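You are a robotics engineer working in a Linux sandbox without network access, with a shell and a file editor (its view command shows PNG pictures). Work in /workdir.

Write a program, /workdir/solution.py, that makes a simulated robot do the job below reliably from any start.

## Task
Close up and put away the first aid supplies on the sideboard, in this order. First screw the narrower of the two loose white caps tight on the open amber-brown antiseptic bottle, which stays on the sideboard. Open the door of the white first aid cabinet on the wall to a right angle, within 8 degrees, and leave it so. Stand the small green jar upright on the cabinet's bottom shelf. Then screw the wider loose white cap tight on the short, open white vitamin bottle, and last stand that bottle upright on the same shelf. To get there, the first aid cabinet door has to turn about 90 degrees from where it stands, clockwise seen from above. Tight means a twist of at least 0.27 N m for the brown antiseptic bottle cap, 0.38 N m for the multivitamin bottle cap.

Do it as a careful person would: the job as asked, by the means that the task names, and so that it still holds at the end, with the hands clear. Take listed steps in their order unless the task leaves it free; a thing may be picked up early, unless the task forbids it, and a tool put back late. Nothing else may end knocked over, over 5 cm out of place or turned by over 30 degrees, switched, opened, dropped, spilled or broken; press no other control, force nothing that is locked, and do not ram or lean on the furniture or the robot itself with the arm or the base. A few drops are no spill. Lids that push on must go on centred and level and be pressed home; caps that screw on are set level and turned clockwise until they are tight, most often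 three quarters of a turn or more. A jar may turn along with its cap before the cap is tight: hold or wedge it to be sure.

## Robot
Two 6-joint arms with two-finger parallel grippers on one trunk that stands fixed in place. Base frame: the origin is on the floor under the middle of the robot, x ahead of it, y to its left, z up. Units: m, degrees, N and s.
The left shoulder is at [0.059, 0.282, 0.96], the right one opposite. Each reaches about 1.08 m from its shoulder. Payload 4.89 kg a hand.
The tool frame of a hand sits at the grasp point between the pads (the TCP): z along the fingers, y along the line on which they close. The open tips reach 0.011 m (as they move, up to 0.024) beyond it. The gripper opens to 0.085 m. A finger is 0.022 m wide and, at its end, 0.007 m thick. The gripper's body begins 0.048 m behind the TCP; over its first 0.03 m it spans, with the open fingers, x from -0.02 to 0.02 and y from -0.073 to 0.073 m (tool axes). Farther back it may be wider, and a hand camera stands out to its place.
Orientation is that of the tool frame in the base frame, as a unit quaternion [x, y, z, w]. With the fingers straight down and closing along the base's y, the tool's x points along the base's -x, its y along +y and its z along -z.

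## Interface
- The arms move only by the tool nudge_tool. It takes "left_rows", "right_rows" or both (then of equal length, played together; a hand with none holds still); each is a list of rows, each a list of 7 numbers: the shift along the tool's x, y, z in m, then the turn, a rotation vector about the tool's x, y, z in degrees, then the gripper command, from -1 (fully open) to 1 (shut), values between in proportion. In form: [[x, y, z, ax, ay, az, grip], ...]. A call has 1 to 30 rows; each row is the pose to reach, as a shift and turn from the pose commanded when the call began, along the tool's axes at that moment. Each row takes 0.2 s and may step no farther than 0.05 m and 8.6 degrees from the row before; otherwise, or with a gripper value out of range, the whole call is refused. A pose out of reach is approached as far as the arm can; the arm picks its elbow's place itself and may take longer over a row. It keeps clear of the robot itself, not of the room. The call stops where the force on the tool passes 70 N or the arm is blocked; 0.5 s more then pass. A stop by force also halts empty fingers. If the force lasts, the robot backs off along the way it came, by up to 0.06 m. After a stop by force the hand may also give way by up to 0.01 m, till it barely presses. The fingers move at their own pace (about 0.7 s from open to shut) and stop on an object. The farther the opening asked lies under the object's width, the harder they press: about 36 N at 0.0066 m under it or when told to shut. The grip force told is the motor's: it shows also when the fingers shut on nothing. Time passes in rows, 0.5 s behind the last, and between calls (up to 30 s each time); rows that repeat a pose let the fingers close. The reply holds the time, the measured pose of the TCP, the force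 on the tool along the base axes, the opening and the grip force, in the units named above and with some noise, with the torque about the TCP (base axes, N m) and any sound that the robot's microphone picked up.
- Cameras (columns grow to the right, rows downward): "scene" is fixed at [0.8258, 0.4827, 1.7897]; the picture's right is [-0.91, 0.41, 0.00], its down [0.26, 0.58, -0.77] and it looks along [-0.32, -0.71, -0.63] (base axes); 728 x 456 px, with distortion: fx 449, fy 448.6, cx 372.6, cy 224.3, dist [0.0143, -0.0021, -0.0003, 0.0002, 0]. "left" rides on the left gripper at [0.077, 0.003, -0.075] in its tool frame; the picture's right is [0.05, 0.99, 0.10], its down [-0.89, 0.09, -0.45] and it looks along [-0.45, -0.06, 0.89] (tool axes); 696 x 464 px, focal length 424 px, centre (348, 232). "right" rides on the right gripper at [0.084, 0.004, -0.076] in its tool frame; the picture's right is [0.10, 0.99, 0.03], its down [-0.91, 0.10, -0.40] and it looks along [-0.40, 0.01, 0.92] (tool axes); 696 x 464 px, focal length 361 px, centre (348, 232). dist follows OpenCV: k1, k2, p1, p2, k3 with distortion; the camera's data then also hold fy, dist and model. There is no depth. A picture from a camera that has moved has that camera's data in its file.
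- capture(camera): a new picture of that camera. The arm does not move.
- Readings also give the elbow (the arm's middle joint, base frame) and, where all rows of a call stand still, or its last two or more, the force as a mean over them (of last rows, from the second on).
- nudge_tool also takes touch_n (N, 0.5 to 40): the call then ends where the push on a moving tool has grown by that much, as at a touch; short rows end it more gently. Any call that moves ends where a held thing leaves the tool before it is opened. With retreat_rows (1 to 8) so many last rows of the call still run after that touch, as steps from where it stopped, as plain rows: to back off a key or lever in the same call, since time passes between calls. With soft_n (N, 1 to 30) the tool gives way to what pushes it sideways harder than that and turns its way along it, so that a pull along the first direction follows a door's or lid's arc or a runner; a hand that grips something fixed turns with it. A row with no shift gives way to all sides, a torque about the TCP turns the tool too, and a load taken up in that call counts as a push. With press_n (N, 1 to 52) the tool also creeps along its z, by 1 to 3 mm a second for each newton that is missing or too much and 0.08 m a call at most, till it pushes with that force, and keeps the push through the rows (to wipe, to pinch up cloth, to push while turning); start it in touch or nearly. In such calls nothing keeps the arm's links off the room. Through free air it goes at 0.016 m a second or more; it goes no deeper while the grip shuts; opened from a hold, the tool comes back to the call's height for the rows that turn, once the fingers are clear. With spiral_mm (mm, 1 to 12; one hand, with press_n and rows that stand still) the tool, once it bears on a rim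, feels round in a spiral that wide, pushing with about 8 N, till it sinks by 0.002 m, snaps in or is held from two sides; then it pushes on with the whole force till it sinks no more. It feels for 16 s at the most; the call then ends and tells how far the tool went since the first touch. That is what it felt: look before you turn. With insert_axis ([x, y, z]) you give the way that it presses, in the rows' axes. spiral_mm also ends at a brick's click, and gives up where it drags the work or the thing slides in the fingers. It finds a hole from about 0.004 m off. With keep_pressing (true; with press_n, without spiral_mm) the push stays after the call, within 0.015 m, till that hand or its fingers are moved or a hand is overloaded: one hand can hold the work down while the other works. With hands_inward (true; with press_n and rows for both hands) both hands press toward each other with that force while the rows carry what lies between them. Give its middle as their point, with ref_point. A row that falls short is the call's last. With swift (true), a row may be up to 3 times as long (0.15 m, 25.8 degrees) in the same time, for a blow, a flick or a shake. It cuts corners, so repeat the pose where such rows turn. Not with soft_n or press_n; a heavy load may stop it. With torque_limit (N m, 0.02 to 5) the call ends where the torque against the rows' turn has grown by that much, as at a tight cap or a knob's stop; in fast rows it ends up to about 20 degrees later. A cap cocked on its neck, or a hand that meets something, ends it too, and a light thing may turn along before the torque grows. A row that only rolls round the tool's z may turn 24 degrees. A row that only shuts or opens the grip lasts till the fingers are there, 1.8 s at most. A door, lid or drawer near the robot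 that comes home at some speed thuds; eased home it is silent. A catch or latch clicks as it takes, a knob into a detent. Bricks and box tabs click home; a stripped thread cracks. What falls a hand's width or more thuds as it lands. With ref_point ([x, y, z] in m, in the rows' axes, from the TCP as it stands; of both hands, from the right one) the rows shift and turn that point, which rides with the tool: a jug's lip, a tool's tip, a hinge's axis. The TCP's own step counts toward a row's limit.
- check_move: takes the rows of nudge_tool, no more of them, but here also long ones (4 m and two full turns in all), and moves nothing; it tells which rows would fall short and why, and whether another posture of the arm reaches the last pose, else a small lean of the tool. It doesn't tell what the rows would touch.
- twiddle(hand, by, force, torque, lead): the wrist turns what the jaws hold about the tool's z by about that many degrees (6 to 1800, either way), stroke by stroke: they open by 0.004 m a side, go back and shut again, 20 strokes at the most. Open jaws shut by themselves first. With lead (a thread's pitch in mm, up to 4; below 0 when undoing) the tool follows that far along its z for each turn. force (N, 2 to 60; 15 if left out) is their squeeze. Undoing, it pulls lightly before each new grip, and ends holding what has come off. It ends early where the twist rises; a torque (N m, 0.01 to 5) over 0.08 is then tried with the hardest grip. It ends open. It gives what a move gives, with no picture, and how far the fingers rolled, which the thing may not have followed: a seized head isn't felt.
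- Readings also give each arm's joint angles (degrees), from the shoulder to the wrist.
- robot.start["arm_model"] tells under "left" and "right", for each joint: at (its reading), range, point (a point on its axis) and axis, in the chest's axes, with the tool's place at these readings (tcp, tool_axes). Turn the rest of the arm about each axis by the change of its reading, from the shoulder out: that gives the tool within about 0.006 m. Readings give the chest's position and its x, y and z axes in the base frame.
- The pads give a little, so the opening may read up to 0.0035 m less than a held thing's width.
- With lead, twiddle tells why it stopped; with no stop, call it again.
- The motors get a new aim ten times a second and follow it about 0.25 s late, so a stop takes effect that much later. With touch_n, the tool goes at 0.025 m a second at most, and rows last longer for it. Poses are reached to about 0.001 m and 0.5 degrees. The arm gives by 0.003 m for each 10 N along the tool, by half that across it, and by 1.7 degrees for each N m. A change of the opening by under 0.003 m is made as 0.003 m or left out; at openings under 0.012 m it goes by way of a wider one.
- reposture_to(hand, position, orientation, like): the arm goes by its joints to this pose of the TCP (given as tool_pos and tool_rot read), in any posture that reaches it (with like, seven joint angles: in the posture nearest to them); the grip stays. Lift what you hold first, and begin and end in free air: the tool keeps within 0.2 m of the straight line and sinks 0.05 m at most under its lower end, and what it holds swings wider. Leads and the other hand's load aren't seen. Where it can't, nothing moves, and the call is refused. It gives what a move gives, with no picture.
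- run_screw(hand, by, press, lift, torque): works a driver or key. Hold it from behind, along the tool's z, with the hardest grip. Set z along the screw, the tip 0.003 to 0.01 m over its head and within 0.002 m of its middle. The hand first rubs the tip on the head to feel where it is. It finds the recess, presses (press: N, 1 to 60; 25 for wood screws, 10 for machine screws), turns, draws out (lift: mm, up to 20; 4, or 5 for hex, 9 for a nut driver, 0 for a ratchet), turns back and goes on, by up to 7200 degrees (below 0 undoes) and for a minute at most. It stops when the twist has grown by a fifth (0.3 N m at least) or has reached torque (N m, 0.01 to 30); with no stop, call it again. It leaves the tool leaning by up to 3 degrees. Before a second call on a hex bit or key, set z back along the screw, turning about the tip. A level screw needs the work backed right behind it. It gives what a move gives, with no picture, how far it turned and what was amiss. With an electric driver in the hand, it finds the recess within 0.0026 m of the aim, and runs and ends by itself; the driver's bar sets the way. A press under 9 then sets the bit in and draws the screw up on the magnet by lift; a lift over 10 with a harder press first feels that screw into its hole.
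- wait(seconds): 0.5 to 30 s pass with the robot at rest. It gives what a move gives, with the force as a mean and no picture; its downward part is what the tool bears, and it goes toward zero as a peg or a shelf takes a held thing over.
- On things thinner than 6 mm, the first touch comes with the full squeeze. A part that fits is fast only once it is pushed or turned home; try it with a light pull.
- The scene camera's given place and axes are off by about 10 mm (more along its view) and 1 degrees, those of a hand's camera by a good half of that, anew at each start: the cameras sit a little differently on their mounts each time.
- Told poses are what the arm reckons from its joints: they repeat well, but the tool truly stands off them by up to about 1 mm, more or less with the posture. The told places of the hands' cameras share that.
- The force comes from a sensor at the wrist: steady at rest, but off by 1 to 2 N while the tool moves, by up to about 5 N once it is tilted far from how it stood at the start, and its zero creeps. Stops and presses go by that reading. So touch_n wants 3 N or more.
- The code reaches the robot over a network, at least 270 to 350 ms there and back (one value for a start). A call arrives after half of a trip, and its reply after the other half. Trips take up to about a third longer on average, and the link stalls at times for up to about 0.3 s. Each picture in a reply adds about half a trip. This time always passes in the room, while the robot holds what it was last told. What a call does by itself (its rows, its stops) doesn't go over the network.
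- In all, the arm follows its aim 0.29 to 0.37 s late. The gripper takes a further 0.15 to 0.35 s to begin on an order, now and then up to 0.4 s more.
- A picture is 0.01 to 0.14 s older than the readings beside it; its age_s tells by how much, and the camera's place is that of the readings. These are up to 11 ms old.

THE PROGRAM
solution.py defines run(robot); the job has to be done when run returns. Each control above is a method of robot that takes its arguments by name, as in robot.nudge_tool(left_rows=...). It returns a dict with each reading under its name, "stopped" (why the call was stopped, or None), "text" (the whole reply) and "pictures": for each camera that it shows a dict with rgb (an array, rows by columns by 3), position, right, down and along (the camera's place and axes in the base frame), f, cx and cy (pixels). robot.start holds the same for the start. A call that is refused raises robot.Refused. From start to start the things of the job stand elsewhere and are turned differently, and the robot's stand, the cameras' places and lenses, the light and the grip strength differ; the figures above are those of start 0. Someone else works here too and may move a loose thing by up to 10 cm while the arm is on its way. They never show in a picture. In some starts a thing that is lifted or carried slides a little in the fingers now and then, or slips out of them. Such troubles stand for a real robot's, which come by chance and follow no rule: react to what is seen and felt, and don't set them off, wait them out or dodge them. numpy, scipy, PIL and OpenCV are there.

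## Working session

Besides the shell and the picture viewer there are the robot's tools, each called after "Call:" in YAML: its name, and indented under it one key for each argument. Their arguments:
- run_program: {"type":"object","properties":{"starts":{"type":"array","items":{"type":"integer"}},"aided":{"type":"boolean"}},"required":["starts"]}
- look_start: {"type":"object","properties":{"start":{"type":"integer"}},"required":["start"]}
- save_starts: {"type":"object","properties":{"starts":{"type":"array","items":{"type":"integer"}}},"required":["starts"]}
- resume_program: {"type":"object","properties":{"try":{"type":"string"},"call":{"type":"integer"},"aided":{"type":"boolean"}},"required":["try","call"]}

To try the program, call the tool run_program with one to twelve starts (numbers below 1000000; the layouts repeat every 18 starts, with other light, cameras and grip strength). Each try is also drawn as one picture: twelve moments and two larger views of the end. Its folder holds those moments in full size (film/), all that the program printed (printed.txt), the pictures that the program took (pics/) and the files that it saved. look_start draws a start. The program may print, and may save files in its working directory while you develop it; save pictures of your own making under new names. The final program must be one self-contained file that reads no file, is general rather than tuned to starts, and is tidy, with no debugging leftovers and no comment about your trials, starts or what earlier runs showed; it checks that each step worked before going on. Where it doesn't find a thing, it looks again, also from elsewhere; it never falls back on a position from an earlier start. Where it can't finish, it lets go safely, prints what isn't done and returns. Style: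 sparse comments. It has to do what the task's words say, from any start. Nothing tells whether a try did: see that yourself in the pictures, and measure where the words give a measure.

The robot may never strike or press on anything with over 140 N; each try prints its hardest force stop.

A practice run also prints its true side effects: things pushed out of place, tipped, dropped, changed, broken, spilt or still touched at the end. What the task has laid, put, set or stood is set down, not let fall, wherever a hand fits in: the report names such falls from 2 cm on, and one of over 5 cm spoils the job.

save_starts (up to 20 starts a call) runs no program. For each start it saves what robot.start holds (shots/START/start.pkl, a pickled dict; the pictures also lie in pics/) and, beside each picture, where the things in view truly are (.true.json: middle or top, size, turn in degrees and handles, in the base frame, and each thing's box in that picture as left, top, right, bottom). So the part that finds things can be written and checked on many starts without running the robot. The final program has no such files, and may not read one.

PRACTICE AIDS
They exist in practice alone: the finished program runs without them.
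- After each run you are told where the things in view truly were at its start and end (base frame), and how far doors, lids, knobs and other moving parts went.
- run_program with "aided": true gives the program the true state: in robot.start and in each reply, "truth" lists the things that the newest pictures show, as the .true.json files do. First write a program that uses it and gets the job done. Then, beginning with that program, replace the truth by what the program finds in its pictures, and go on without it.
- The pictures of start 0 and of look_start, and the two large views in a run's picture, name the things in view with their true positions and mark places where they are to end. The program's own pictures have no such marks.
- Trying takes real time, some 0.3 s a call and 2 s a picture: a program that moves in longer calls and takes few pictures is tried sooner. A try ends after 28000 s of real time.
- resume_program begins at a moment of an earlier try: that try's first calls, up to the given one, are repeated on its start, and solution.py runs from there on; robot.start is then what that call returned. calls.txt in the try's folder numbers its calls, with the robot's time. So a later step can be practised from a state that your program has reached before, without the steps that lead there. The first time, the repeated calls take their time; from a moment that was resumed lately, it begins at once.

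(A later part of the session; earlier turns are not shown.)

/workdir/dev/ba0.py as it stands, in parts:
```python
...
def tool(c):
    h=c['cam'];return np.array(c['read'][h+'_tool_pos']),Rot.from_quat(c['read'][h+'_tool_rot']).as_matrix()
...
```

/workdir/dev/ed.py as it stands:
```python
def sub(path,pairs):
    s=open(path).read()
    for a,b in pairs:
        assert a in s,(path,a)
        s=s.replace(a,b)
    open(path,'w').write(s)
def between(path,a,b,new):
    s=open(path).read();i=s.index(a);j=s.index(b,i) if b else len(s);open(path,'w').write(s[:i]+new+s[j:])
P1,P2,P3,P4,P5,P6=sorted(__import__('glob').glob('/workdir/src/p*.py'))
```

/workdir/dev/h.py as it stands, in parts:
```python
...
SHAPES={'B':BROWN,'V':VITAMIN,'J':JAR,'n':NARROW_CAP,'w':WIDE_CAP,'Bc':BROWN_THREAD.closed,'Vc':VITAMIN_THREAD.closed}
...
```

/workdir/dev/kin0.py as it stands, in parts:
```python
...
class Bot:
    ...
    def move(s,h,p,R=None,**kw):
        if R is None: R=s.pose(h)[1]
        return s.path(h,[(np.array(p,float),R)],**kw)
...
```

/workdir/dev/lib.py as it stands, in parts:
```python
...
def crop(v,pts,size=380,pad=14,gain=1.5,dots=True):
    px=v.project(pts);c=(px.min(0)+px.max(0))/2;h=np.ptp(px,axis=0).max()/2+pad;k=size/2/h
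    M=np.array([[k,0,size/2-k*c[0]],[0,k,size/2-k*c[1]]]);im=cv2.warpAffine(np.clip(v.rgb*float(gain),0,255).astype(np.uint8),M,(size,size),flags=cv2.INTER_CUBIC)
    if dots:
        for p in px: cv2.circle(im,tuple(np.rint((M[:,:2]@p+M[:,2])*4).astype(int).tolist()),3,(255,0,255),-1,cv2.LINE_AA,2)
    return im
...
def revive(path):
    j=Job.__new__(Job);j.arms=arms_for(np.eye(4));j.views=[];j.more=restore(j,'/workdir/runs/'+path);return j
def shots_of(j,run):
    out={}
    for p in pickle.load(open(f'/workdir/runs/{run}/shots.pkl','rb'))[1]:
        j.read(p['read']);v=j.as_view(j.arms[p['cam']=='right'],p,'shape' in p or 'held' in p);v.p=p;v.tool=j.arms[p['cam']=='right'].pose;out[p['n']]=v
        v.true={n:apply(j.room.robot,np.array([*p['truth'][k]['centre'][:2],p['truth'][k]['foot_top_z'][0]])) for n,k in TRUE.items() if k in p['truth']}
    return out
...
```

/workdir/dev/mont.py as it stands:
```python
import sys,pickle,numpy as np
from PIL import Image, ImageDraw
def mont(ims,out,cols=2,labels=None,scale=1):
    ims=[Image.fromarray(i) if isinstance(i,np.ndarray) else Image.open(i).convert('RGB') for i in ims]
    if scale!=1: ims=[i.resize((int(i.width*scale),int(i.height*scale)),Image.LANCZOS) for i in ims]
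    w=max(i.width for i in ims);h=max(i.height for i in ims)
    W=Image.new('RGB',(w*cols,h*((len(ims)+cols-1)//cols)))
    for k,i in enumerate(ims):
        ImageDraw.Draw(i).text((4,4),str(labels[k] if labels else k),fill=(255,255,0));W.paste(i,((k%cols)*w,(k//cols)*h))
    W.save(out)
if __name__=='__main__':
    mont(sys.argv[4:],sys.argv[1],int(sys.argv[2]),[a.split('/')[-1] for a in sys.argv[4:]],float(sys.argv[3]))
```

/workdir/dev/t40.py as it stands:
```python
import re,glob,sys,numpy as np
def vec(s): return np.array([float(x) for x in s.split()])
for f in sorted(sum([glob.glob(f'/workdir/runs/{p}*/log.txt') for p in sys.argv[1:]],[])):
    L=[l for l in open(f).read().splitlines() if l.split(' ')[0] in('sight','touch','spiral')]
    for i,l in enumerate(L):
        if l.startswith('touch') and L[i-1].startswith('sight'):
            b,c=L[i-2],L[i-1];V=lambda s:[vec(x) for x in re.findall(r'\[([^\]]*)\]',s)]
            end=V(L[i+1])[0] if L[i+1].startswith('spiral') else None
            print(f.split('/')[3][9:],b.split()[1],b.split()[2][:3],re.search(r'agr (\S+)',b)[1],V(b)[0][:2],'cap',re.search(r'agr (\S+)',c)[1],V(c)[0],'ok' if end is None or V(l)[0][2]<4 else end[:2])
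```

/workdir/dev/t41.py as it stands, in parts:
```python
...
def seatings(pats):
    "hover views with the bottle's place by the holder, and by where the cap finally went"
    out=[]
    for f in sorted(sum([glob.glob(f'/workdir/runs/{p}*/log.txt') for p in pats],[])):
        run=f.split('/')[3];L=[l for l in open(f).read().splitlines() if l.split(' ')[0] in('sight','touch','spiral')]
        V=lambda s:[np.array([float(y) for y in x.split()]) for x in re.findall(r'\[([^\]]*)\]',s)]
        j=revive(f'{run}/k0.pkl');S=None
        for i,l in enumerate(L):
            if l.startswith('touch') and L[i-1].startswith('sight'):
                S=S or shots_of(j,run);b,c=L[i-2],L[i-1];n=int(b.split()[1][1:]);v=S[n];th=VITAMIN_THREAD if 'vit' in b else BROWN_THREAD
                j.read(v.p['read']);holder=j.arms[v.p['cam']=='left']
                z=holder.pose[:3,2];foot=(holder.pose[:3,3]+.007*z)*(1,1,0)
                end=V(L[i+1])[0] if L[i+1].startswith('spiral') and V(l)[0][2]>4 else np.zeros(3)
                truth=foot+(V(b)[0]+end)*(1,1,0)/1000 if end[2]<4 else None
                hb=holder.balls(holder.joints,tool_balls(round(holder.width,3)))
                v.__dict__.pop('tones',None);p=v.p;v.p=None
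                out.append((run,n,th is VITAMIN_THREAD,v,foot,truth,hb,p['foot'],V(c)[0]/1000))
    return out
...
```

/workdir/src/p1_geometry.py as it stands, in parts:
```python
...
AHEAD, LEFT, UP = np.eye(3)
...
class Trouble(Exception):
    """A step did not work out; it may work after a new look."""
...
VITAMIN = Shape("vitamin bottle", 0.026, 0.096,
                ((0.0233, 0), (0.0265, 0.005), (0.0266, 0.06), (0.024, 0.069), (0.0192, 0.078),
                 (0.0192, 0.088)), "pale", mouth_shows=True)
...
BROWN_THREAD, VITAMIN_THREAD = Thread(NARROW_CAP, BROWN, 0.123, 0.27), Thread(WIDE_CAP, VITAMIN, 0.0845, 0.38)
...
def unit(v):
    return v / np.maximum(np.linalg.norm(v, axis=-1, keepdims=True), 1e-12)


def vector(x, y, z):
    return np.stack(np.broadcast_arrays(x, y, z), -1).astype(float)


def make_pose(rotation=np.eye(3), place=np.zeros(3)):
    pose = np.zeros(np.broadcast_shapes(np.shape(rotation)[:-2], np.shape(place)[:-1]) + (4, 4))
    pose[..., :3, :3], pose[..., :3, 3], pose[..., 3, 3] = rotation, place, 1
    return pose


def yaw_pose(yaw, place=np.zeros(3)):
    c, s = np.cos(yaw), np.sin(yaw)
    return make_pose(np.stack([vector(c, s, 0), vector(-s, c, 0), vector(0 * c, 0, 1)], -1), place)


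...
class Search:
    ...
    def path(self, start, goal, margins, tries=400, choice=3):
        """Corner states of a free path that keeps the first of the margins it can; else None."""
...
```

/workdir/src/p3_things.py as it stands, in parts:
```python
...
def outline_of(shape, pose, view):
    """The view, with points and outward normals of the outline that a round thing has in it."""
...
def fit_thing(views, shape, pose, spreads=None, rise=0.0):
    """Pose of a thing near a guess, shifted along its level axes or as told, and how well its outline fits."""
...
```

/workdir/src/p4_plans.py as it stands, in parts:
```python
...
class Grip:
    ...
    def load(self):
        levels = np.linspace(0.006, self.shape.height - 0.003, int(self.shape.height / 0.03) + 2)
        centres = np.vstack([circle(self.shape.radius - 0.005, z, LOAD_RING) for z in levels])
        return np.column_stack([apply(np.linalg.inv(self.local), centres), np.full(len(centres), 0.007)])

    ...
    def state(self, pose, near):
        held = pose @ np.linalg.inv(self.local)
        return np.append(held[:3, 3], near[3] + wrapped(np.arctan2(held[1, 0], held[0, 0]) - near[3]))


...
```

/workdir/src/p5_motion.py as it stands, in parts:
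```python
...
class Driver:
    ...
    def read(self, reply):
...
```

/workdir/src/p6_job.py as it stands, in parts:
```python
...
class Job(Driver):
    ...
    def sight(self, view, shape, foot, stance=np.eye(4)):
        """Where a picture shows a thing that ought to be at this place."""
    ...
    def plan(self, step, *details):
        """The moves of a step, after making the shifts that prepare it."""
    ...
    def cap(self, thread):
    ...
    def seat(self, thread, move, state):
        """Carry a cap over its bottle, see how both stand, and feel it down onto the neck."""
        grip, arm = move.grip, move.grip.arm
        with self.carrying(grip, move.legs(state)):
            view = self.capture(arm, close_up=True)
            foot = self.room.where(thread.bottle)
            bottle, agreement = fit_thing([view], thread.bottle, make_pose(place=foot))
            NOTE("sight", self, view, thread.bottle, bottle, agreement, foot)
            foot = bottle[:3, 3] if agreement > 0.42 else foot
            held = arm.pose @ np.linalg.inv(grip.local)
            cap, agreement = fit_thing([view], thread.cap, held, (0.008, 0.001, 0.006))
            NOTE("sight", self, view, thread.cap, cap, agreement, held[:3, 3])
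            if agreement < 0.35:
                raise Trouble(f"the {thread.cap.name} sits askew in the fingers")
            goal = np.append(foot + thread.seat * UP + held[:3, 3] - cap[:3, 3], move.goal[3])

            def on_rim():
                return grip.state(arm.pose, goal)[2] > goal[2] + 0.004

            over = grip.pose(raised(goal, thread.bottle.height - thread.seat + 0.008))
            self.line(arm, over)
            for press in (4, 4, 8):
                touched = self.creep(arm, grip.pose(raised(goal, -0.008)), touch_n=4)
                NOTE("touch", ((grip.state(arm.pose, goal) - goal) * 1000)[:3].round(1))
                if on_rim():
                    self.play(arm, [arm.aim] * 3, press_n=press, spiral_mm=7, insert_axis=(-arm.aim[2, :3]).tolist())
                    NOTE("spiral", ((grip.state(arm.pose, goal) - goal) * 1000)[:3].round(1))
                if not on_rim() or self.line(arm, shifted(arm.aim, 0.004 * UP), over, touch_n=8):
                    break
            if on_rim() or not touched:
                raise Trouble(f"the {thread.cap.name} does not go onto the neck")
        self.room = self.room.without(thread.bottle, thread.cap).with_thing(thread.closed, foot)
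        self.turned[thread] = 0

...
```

View /workdir/view/a.png

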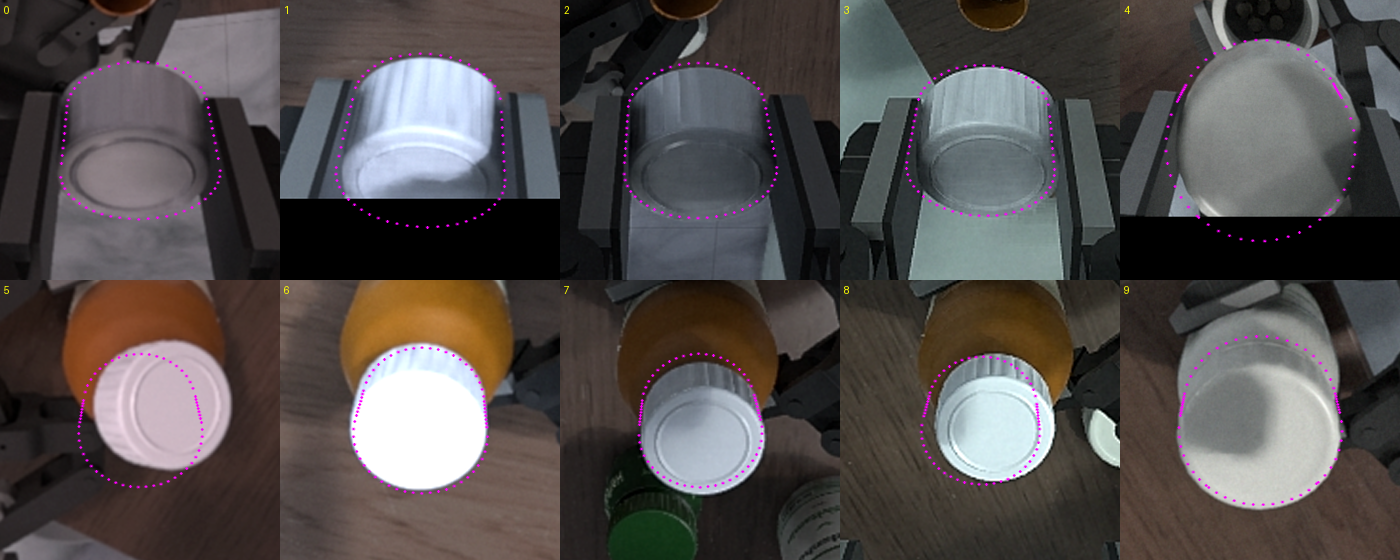

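```bash
cd /workdir/dev && cat > t47.py <<'E'
from t41 import *
D=seatings(['029','030','043']);out={}
for run,n,vit,v,foot,truth,hb,held,co in D:
    if truth is None or '397' in run: continue
    th=VITAMIN_THREAD if vit else BROWN_THREAD
    y=v.tool[:3,1];H=yaw_pose(np.arctan2(y[1],y[0])-np.pi/2,held)
    b,a=fit_thing([v],th.bottle,make_pose(place=foot));b=b[:3,3] if a>.42 else foot
    final=truth-co
    for name,sp in (('none',None),('xyz',(.008,.001,.006)),('x',(.004,.001,0)),('xy',(.004,.0024,0))):
        c,a=(H,1) if sp is None else fit_thing([v],th.cap,H,sp)
        e=(b-(c-H)[:3,3]-final)*(1,1,0)*1e3;r=unit((foot-v.eye)*(1,1,0))
        out.setdefault((vit,name),[]).append((np.linalg.norm(e),a,e@r,np.linalg.norm((c-H)[:3,3])*1e3))
for k,x in sorted(out.items()):
    x=np.array(x);print(k,len(x),np.percentile(x[:,0],[25,50,75,90,100]).round(1),'agr',np.sort(x[:,1])[:3].round(2),'bias',np.median(x[:,2]).round(1),'shift',x[:,3].max().round(1))
E
python3 t47.py; cd ..; for r in runs/043*; do echo -n "${r##*start}: "; grep -E "^touch|^spiral" $r/log.txt | sed 's/touch/t/;s/spiral/s/' | tr '\n' ' '; echo; done
```

```text
(False, 'none') 30 [0.8 1.5 2.3 4.2 6.4] agr [1. 1. 1.] bias 0.9 shift 0.0
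(False, 'x') 30 [1.3 1.9 2.4 3.6 5.6] agr [0.48 0.48 0.53] bias 1.5 shift 4.5
(False, 'xy') 30 [1.3 1.9 2.4 3.7 5.6] agr [0.5  0.5  0.53] bias 1.5 shift 4.5
(False, 'xyz') 30 [0.3 0.4 1.2 1.6 2.4] agr [0.46 0.48 0.52] bias -0.0 shift 9.3
(True, 'none') 30 [0.7 0.9 1.3 1.9 6.1] agr [1. 1. 1.] bias 0.2 shift 0.0
(True, 'x') 30 [0.6 1.1 1.8 2.9 5.8] agr [0.57 0.6  0.6 ] bias 0.5 shift 5.2
(True, 'xy') 30 [0.6 1.1 1.8 2.9 5.8] agr [0.58 0.6  0.61] bias 0.5 shift 5.2
(True, 'xyz') 30 [0.2 1.  2.1 3.6 6.7] agr [0.58 0.58 0.6 ] bias -0.2 shift 6.3
396: t [ 0.6 -0.8 -1.6] t [ 0.5 -1. 1.9] 
397: t [-0.9 -0. 3.5] 
398: t [ 0.5 0.4 -3.5] t [ 0.5 0.4 12.1] s [ 0.3 -1.1 0.7] 
399: t [ 0.2 -0. -0.9] t [ 0.4 -0.1 -0.2] 
400: t [ 0.2 0. -1.4] t [-0.4 0. -2. ] 
401: t [-0.2 -0. -0.7] t [ 0.2 -1. 8.6] s [ 1.1 -2.6 -2.8] 
402: t [ 1. -0.4 -1.5] t [-0.3 -0.4 9.8] s [ 2.5 -1.3 -1.3] 
403: t [-0. -0.1 -0.7] t [ 0.4 0.4 -0.7] 
404: t [-0.2 -0.4 -0.1] t [ 0.3 0.3 10.4] s [ 0.1 -0. -0.8] 
406: t [ 0.2 -0.2 7.3] s [ 0.1 -1.8 -1.6] t [0.2 1. 1.4] 
```

```bash
cd /workdir/dev && sed -i "s/if L\[i+1\].startswith('spiral') and V(l)\[0\]\[2\]>4 else/if L[i+1].startswith('spiral') else/" t41.py && sed -i "s/('x',(.004,.001,0)),('xy',(.004,.0024,0))/('x',(.004,.001,0)),('xyz2',(.0024,.001,.0016))/" t47.py && cat >> t47.py <<'E'
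for (run,n,vit,*_),a,b in zip([d for d in D if d[2] and d[5] is not None],out[True,'none'],out[True,'xyz2']):
    if max(a[0],b[0])>2: print(run,n,round(a[0],1),round(b[0],1))
E
python3 t47.py
```

```text
(False, 'none') 30 [0.8 1.4 2.2 2.6 4.1] agr [1. 1. 1.] bias 0.9 shift 0.0
(False, 'x') 30 [1.  1.7 2.4 2.5 3.5] agr [0.48 0.48 0.53] bias 1.3 shift 4.5
(False, 'xyz') 30 [0.3 0.4 1.2 2.5 6.1] agr [0.46 0.48 0.52] bias -0.0 shift 9.3
(False, 'xyz2') 30 [0.7 0.9 1.5 2.2 2.6] agr [0.49 0.5  0.53] bias -0.4 shift 3.2
(True, 'none') 30 [0.7 0.9 1.3 1.9 6.1] agr [1. 1. 1.] bias 0.2 shift 0.0
(True, 'x') 30 [0.6 1.1 1.8 2.9 5.8] agr [0.57 0.6  0.6 ] bias 0.5 shift 5.2
(True, 'xyz') 30 [0.2 1.  2.1 3.6 6.7] agr [0.58 0.58 0.6 ] bias -0.2 shift 6.3
(True, 'xyz2') 30 [0.3 1.  1.5 2.4 6.3] agr [0.31 0.59 0.59] bias -0.0 shift 4.5
029_start311 140 2.4 3.0
029_start314 128 0.8 2.3
029_start316 199 1.9 4.3
030_start349 200 2.8 2.2
030_start352 357 0.6 2.1
043_start402 241 6.1 6.3
```

```bash
cd /workdir/dev && python3 t40.py 043; python3 - <<'E'
from t41 import *
ims=[]
for run,n,vit,v,foot,truth,hb,held,co in seatings(['043_start402','043_start401']):
    if vit:
        pose,a=fit_thing([v],VITAMIN,make_pose(place=foot));print(a,pose[:3,3]-foot);ims.append(crop(v,outline_of(VITAMIN,pose,v)[1],360,gain=1.2))
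mont(ims,'/workdir/view/a.png',2)
E
```

```text
396 #55 ant 0.43 [ 3.3 -0.2] cap 0.63 [ 1.5 -1.2 -1.8] ok
396 #161 vit 0.55 [-1.1  1.5] cap 0.61 [ 1.6  0.5 -5.4] ok
397 #43 ant 0.56 [-1.1 -1.6] cap 0.53 [-2.  -5.3 -6.1] ok
398 #41 ant 0.55 [0.6 0.3] cap 0.72 [-0.1  0.1  0.4] ok
398 #124 vit 0.64 [0.2 0.4] cap 0.79 [-0.2 -0.8  0.6] [ 0.3 -1.1]
399 #39 ant 0.50 [0.2 1.9] cap 0.76 [ 0.1  0.7 -1.2] ok
399 #119 vit 0.69 [-1.6 -0.6] cap 0.69 [ 0.2 -1.   0.2] ok
400 #42 ant 0.63 [1.8 0.5] cap 0.76 [ 1.   0.4 -1. ] ok
400 #143 vit 0.70 [ 1.8 -0.5] cap 0.79 [-0.8  0.4 -2.7] ok
401 #42 ant 0.63 [0.4 1.7] cap 0.78 [-0.   0.6 -1.2] ok
401 #125 vit 0.71 [1.4 0.5] cap 0.71 [ 1.3 -0.9 -2.7] [ 1.1 -2.6]
402 #57 ant 0.66 [1.2 0.3] cap 0.61 [ 1.5 -0.4 -2. ] ok
402 #241 vit 0.38 [ 2.1 -3.2] cap 0.72 [ 0.6  0.1 -2.1] [ 2.5 -1.3]
403 #56 ant 0.53 [-0.6  0.6] cap 0.78 [ 0.7 -1.4 -1.3] ok
403 #171 vit 0.60 [ 1.1 -1.4] cap 0.78 [-0.5 -0.1 -0.3] ok
404 #41 ant 0.59 [0.7 0.4] cap 0.77 [ 0.1  0.1 -0.4] ok
404 #122 vit 0.76 [0.2 0.4] cap 0.80 [ 0.6 -0.6 -0.4] [ 0.1 -0. ]
406 #60 ant 0.52 [-0.7 -0.4] cap 0.65 [ 0.5 -2.2 -2.1] [ 0.1 -1.8]
406 #184 vit 0.47 [ 4.1 -2.5] cap 0.67 [0.  0.3 1.3] ok
0.7059192774485956 [0.0014 0.0005 0.    ]
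0.3763205157823799 [ 0.0021 -0.0034  0.    ]
```

View /workdir/view/a.png

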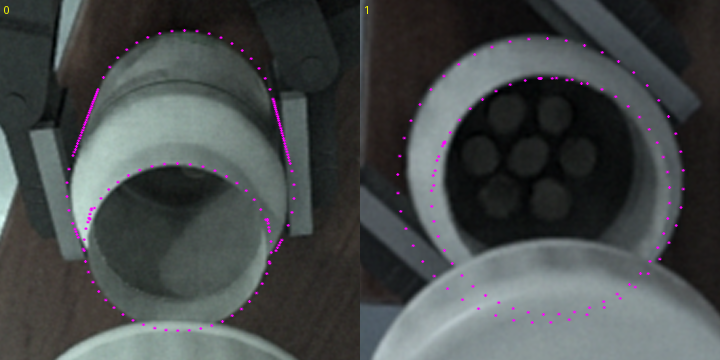

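```bash
cd /workdir && python3 - <<'E'
import sys;sys.path.insert(0,'dev')
from ed import *
sub(P6,[('if agreement > 0.42 else foot','if agreement > 0.35 else foot'),('(0.008, 0.001, 0.006)','(0.0024, 0.001, 0.0016)'),
('''            if agreement < 0.35:
                raise Trouble(f"the {thread.cap.name} sits askew in the fingers")
            goal = np.append(foot + thread.seat * UP + held[:3, 3] - cap[:3, 3], move.goal[3])
''','''            goal = np.array([*(foot[:2] + agreement * (held - cap)[:2, 3]), thread.seat, move.goal[3]])
'''),
('''does not go onto the neck")
''','''does not go onto the neck")
            foot = grip.state(arm.pose, goal)[:3] * (1, 1, 0)
''')])
E
sed -n '/    def seat/,/    def screw/p' src/p6_job.py; sed -n '/kept k5/,/kept k6/p' runs/043_start402/log.txt | sed 's/err .*//;s/np.float64(nan)//g' | cut -c1-160; python3 - <<'E'
import pickle,numpy as np
R=pickle.load(open('runs/043_start398/rec.pkl','rb'))
for n in range(126,131):
    if n in R:
        k,a,o=R[n];print(n,{q:v for q,v in a.items() if 'rows' not in q and q!='insert_axis'},o['right_force'],o['right_tool_pos'],o['clock'],(o['stopped'] or '')[:150])
E
```

```text
    def seat(self, thread, move, state):
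        """Carry a cap over its bottle, see how both stand, and feel it down onto the neck."""
        grip, arm = move.grip, move.grip.arm
        with self.carrying(grip, move.legs(state)):
            view = self.capture(arm, close_up=True)
            foot = self.room.where(thread.bottle)
            bottle, agreement = fit_thing([view], thread.bottle, make_pose(place=foot))
            NOTE("sight", self, view, thread.bottle, bottle, agreement, foot)
            foot = bottle[:3, 3] if agreement > 0.35 else foot
            held = arm.pose @ np.linalg.inv(grip.local)
            cap, agreement = fit_thing([view], thread.cap, held, (0.0024, 0.001, 0.0016))
            NOTE("sight", self, view, thread.cap, cap, agreement, held[:3, 3])
            goal = np.array([*(foot[:2] + agreement * (held - cap)[:2, 3]), thread.seat, move.goal[3]])

            def on_rim():
                return grip.state(arm.pose, goal)[2] > goal[2] + 0.004

            over = grip.pose(raised(goal, thread.bottle.height - thread.seat + 0.008))
            self.line(arm, over)
            for press in (4, 4, 8):
                touched = self.creep(arm, grip.pose(raised(goal, -0.008)), touch_n=4)
                NOTE("touch", ((grip.state(arm.pose, goal) - goal) * 1000)[:3].round(1))
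                if on_rim():
                    self.play(arm, [arm.aim] * 3, press_n=press, spiral_mm=7, insert_axis=(-arm.aim[2, :3]).tolist())
                    NOTE("spiral", ((grip.state(arm.pose, goal) - goal) * 1000)[:3].round(1))
                if not on_rim() or self.line(arm, shifted(arm.aim, 0.004 * UP), over, touch_n=8):
                    break
            if on_rim() or not touched:
                raise Trouble(f"the {thread.cap.name} does not go onto the neck")
            foot = grip.state(arm.pose, goal)[:3] * (1, 1, 0)
        self.room = self.room.without(thread.bottle, thread.cap).with_thing(thread.closed, foot)
        self.turned[thread] = 0

    def screw(self, thread, move, state):
kept k5 call 140 t 510
plan l(1, 1) p37- lean34 y70>6 [-0.09 0.17] d0.12
sight #145 green jar agr 0.66 wood 0.00 off [ 1.2 3.9 -0.8] 
held # 147 0.0415
held # 154 0.036
TROUBLE # 165 the green jar has slipped
kept t165 call 165 t 623
angle 92.4 [-0.74 -0.04 0.51]
things [('gree', [-204, 195, 0], ), ('anti', [-114, 192, 0], ), ('vita', [-377, 215, 0], ), ('wide', [-296, 143, 0], )]
fallen []
plan l(1, 1) p37- lean32 y70>6 [-0.09 0.17] d0.11
sight #201 green jar agr 0.73 wood 0.00 off [ 2.5 5.1 -0.8] 
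held # 203 0.0424
held # 210 0.0413
lower [-0.1 0.7 1.4]
sight #217 green jar agr 0.60 wood 0.00 off [-0.9 0.8 0. ] 
kept k6 call 217 t 878
126 {'touch_n': 4} [0.6, 0.4, 1.8] [0.7725, -0.0815, 0.9155] 462.1 stopped in row 8 (right hand): the force on the tool changed by as much as was asked; the commanded pose now lies on the row's line, as far along as t
127 {'press_n': 4, 'spiral_mm': 7} [-0.8, 0.5, 3.8] [0.7721, -0.083, 0.9041] 481.0 
128 {} [-0.6, 0.2, -0.2] [0.7721, -0.0831, 0.9043] 483.0 
129 {} [-0.7, 0.4, -0.4] [0.7722, -0.0832, 0.9719] 485.6 
130 {} [0.0, -0.1, -0.1] [0.771, -0.0833, 0.9742] 490.4 
```

```bash
cd /workdir && cat > dev/t48.py <<'E'
import re,glob,pickle,sys,numpy as np
for f in sorted(sum([glob.glob(f'/workdir/runs/{p}*/log.txt') for p in sys.argv[1:]],[])):
    R=pickle.load(open(f.replace('log.txt','rec.pkl'),'rb'));L=open(f).read().splitlines();plan=None
    for i,l in enumerate(L):
        if l.startswith('plan'): plan=re.findall(r'p(\d+[+-])',l)
        if l.startswith('sight') and 'green' in l and L[i+1].startswith('held'):
            n=int(L[i+1].split()[2]);n=max(m for m in R if m<=n);h='left' if 'left_rows' in R[n][1] else 'right';W=[];t0=R[n][2]['clock'];F=R[n][2][h+'_finger_force']
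            for m in range(n,n+16):
                if m not in R: continue
                w=R[m][2][h+'_width']
                if w>.05: break
                W.append(round(w*1e4));t=R[m][2]['clock']
            low=[x.split()[-1][:-1] for x in L[i:i+4] if x.startswith('lower')]
            print(f.split('/')[3][9:],plan.pop(0),round(F),f'{t-t0:.0f}s',*(W if max(W)-min(W)>5 else W[:1]),low,end=' | ')
E
python3 dev/t48.py 025 029 030 043
```

```text
0 21+ 36 33s 425 425 425 425 421 421 421 421 417 417 ['0.1'] | 11 21+ 32 6s 424 300 300 [] | 2 21+ 89 32s 414 ['1.6'] | 6 37- 42 16s 420 ['-0.5'] | 6 37- 42 47s 420 420 420 420 420 417 417 412 412 412 412 412 412 412 412 ['4.4'] | 7 21+ 84 32s 421 421 421 416 416 416 412 412 412 ['-1.1'] | 9 21+ 70 33s 414 [''] | 306 21+ 70 32s 425 ['-0.5'] | 307 48- 77 6s 420 ['10.1'] | 307 37- 78 33s 415 ['3.7'] | 308 21+ 76 33s 415 ['0.3'] | 309 37- 58 35s 424 ['0.2'] | 310 21+ 57 33s 422 422 422 422 422 422 422 415 415 ['0.7'] | 311 21+ 81 34s 413 ['3.5'] | 312 48- 51 8s 420 ['0.9'] | 312 37- 51 53s 415 ['-0.6'] | 313 21+ 81 38s 424 ['0.3'] | 314 37- 44 35s 428 424 424 424 424 424 420 420 420 ['1.5'] | 316 48- 58 12s 420 ['-0.3'] | 316 37- 59 55s 416 ['0.2'] | 317 21+ 76 39s 424 ['-0.3'] | 318 21+ 51 27s 424 ['0.8'] | 319 21+ 62 28s 412 [''] | 324 21+ 46 27s 424 ['-0.6'] | 330 48- 74 9s 422 ['-0.1'] | 330 37- 75 75s 422 422 422 422 422 422 422 422 422 414 414 414 414 414 414 414 ['-0.5'] | 331 21+ 50 28s 425 ['0.5'] | 333 21+ 76 28s 414 ['0.1'] | 334 48- 89 11s 416 [''] | 334 37- 89 62s 412 ['3.8'] | 348 37- 95 15s 420 ['0.6'] | 348 37- 95 11s 416 357 357 357 357 357 [] | 348 37- 94 71s 427 427 427 427 427 427 423 420 416 416 416 416 416 416 ['2.1'] | 349 21+ 74 27s 421 ['-0.4'] | 352 60+ 62 10s 428 [''] | 352 37- 62 66s 416 412 412 352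 352 352 352 352 352 352 352 352 352 352 352 364 [] | 352 37- 62 6s 420 420 292 292 [] | 352 37- 62 58s 420 420 416 412 412 412 408 408 408 408 408 408 ['-0.3'] | 396 21+ 54 26s 425 ['-0.3'] | 398 21+ 82 28s 416 ['-1.7'] | 399 37- 36 30s 419 ['0.2'] | 400 21+ 49 29s 420 ['-0.6'] | 401 21+ 51 28s 413 ['3.8'] | 402 37- 59 9s 420 ['0.9'] | 402 37- 59 67s 415 415 364 360 360 360 360 360 360 360 360 360 360 360 360 360 [] | 402 37- 59 55s 424 424 424 420 420 413 413 413 413 413 413 413 ['1.4'] | 403 37- 48 30s 416 ['0.3'] | 404 37- 86 29s 410 ['0.5'] | 406 48- 80 11s 416 ['0.9'] | 406 37- 80 52s 412 ['-1.2'] | 
```

```bash
cd /workdir/dev && cat > t49.py <<'E'
import lib
from lib import *
from multiprocessing import Pool
def one(run):
    j=revive(run+'/k0.pkl');out=[];got=[];rng=np.random.default_rng(1)
    lib.NOTE=lambda k,*a:got.append(a[4])
    L=open(f'/workdir/runs/{run}/log.txt').read()
    for n,v in shots_of(j,run).items():
        p=v.p
        if 'shape' not in p or L.count(f'sight #{n} ')>1 or p['foot'][2]>.01: continue
        sh=[s for s in SHAPES.values() if s.name==p['shape'] and abs(s.height-p['closed'])<1e-4][0]
        try: T=j.sight(v,sh,p['foot'])
        except Trouble: out.append((sh.name,0,0,99,99,got[-1]));continue
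        al=unit((T-v.eye)*(1,1,0));out.append((sh.name,0,1,0,0,got[-1]))
        for d in (6,10,13,17,22,30,45,70):
            t=rng.uniform(0,6.3)
            try: f=j.sight(v,sh,T+d*1e-3*vector(np.cos(t),np.sin(t),0));e=(f-T)*1e3;out.append((sh.name,d,1,abs(e@al),abs(e@np.cross(UP,al)),got[-1]))
            except Trouble: out.append((sh.name,d,0,0,0,got[-1]))
    return out
if __name__=='__main__':
    runs=[r for r in sorted(os.listdir('/workdir/runs')) if r[:3] in sys.argv[1:] and os.path.exists(f'/workdir/runs/{r}/shots.pkl')]
    X=sum(Pool(2).map(one,runs),[])
    for name in sorted({x[0] for x in X}):
        Y=np.array([x[1:] for x in X if x[0]==name]);Z=Y[Y[:,0]==0];print(name,len(Z),'true agr',np.sort(Z[:,4])[:4].round(2),'rejected',(Z[:,1]==0).sum())
        print('   ',*[f"{d:.0f}:{(y:=Y[Y[:,0]==d])[:,1].sum():.0f}/{((y[:,2]>10)|(y[:,3]>5)).sum()}" for d in np.unique(Y[:,0])[1:]],'false agr',np.sort(Y[(Y[:,0]>0)&((Y[:,2]>10)|(Y[:,3]>5)),4])[::-1][:8].round(2))
E
OMP_NUM_THREADS=1 OPENBLAS_NUM_THREADS=1 python3 t49.py 030 043
```

```text
antiseptic bottle 64 true agr [0.41 0.53 0.6  0.64] rejected 1
    6:63/0 10:63/0 13:45/4 17:28/20 22:4/4 30:0/0 45:1/1 70:1/1 false agr [0.79 0.78 0.66 0.65 0.64 0.57 0.56 0.55]
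green jar 35 true agr [0.52 0.63 0.64 0.64] rejected 0
    6:35/0 10:35/0 13:25/5 17:11/9 22:14/14 30:2/2 45:4/4 70:2/2 false agr [0.71 0.66 0.65 0.63 0.6  0.59 0.59 0.58]
narrow cap 20 true agr [0.76 0.8  0.85 0.86] rejected 0
    6:20/0 10:20/0 13:8/0 17:0/0 22:0/0 30:0/0 45:0/0 70:0/0 false agr []
vitamin bottle 45 true agr [0.6  0.62 0.64 0.66] rejected 0
    6:45/0 10:40/0 13:40/0 17:2/1 22:1/1 30:0/0 45:0/0 70:0/0 false agr [0.65 0.43]
wide cap 20 true agr [0.67 0.7  0.73 0.74] rejected 0
    6:20/0 10:16/0 13:11/0 17:0/0 22:0/0 30:0/0 45:0/0 70:0/0 false agr []
```

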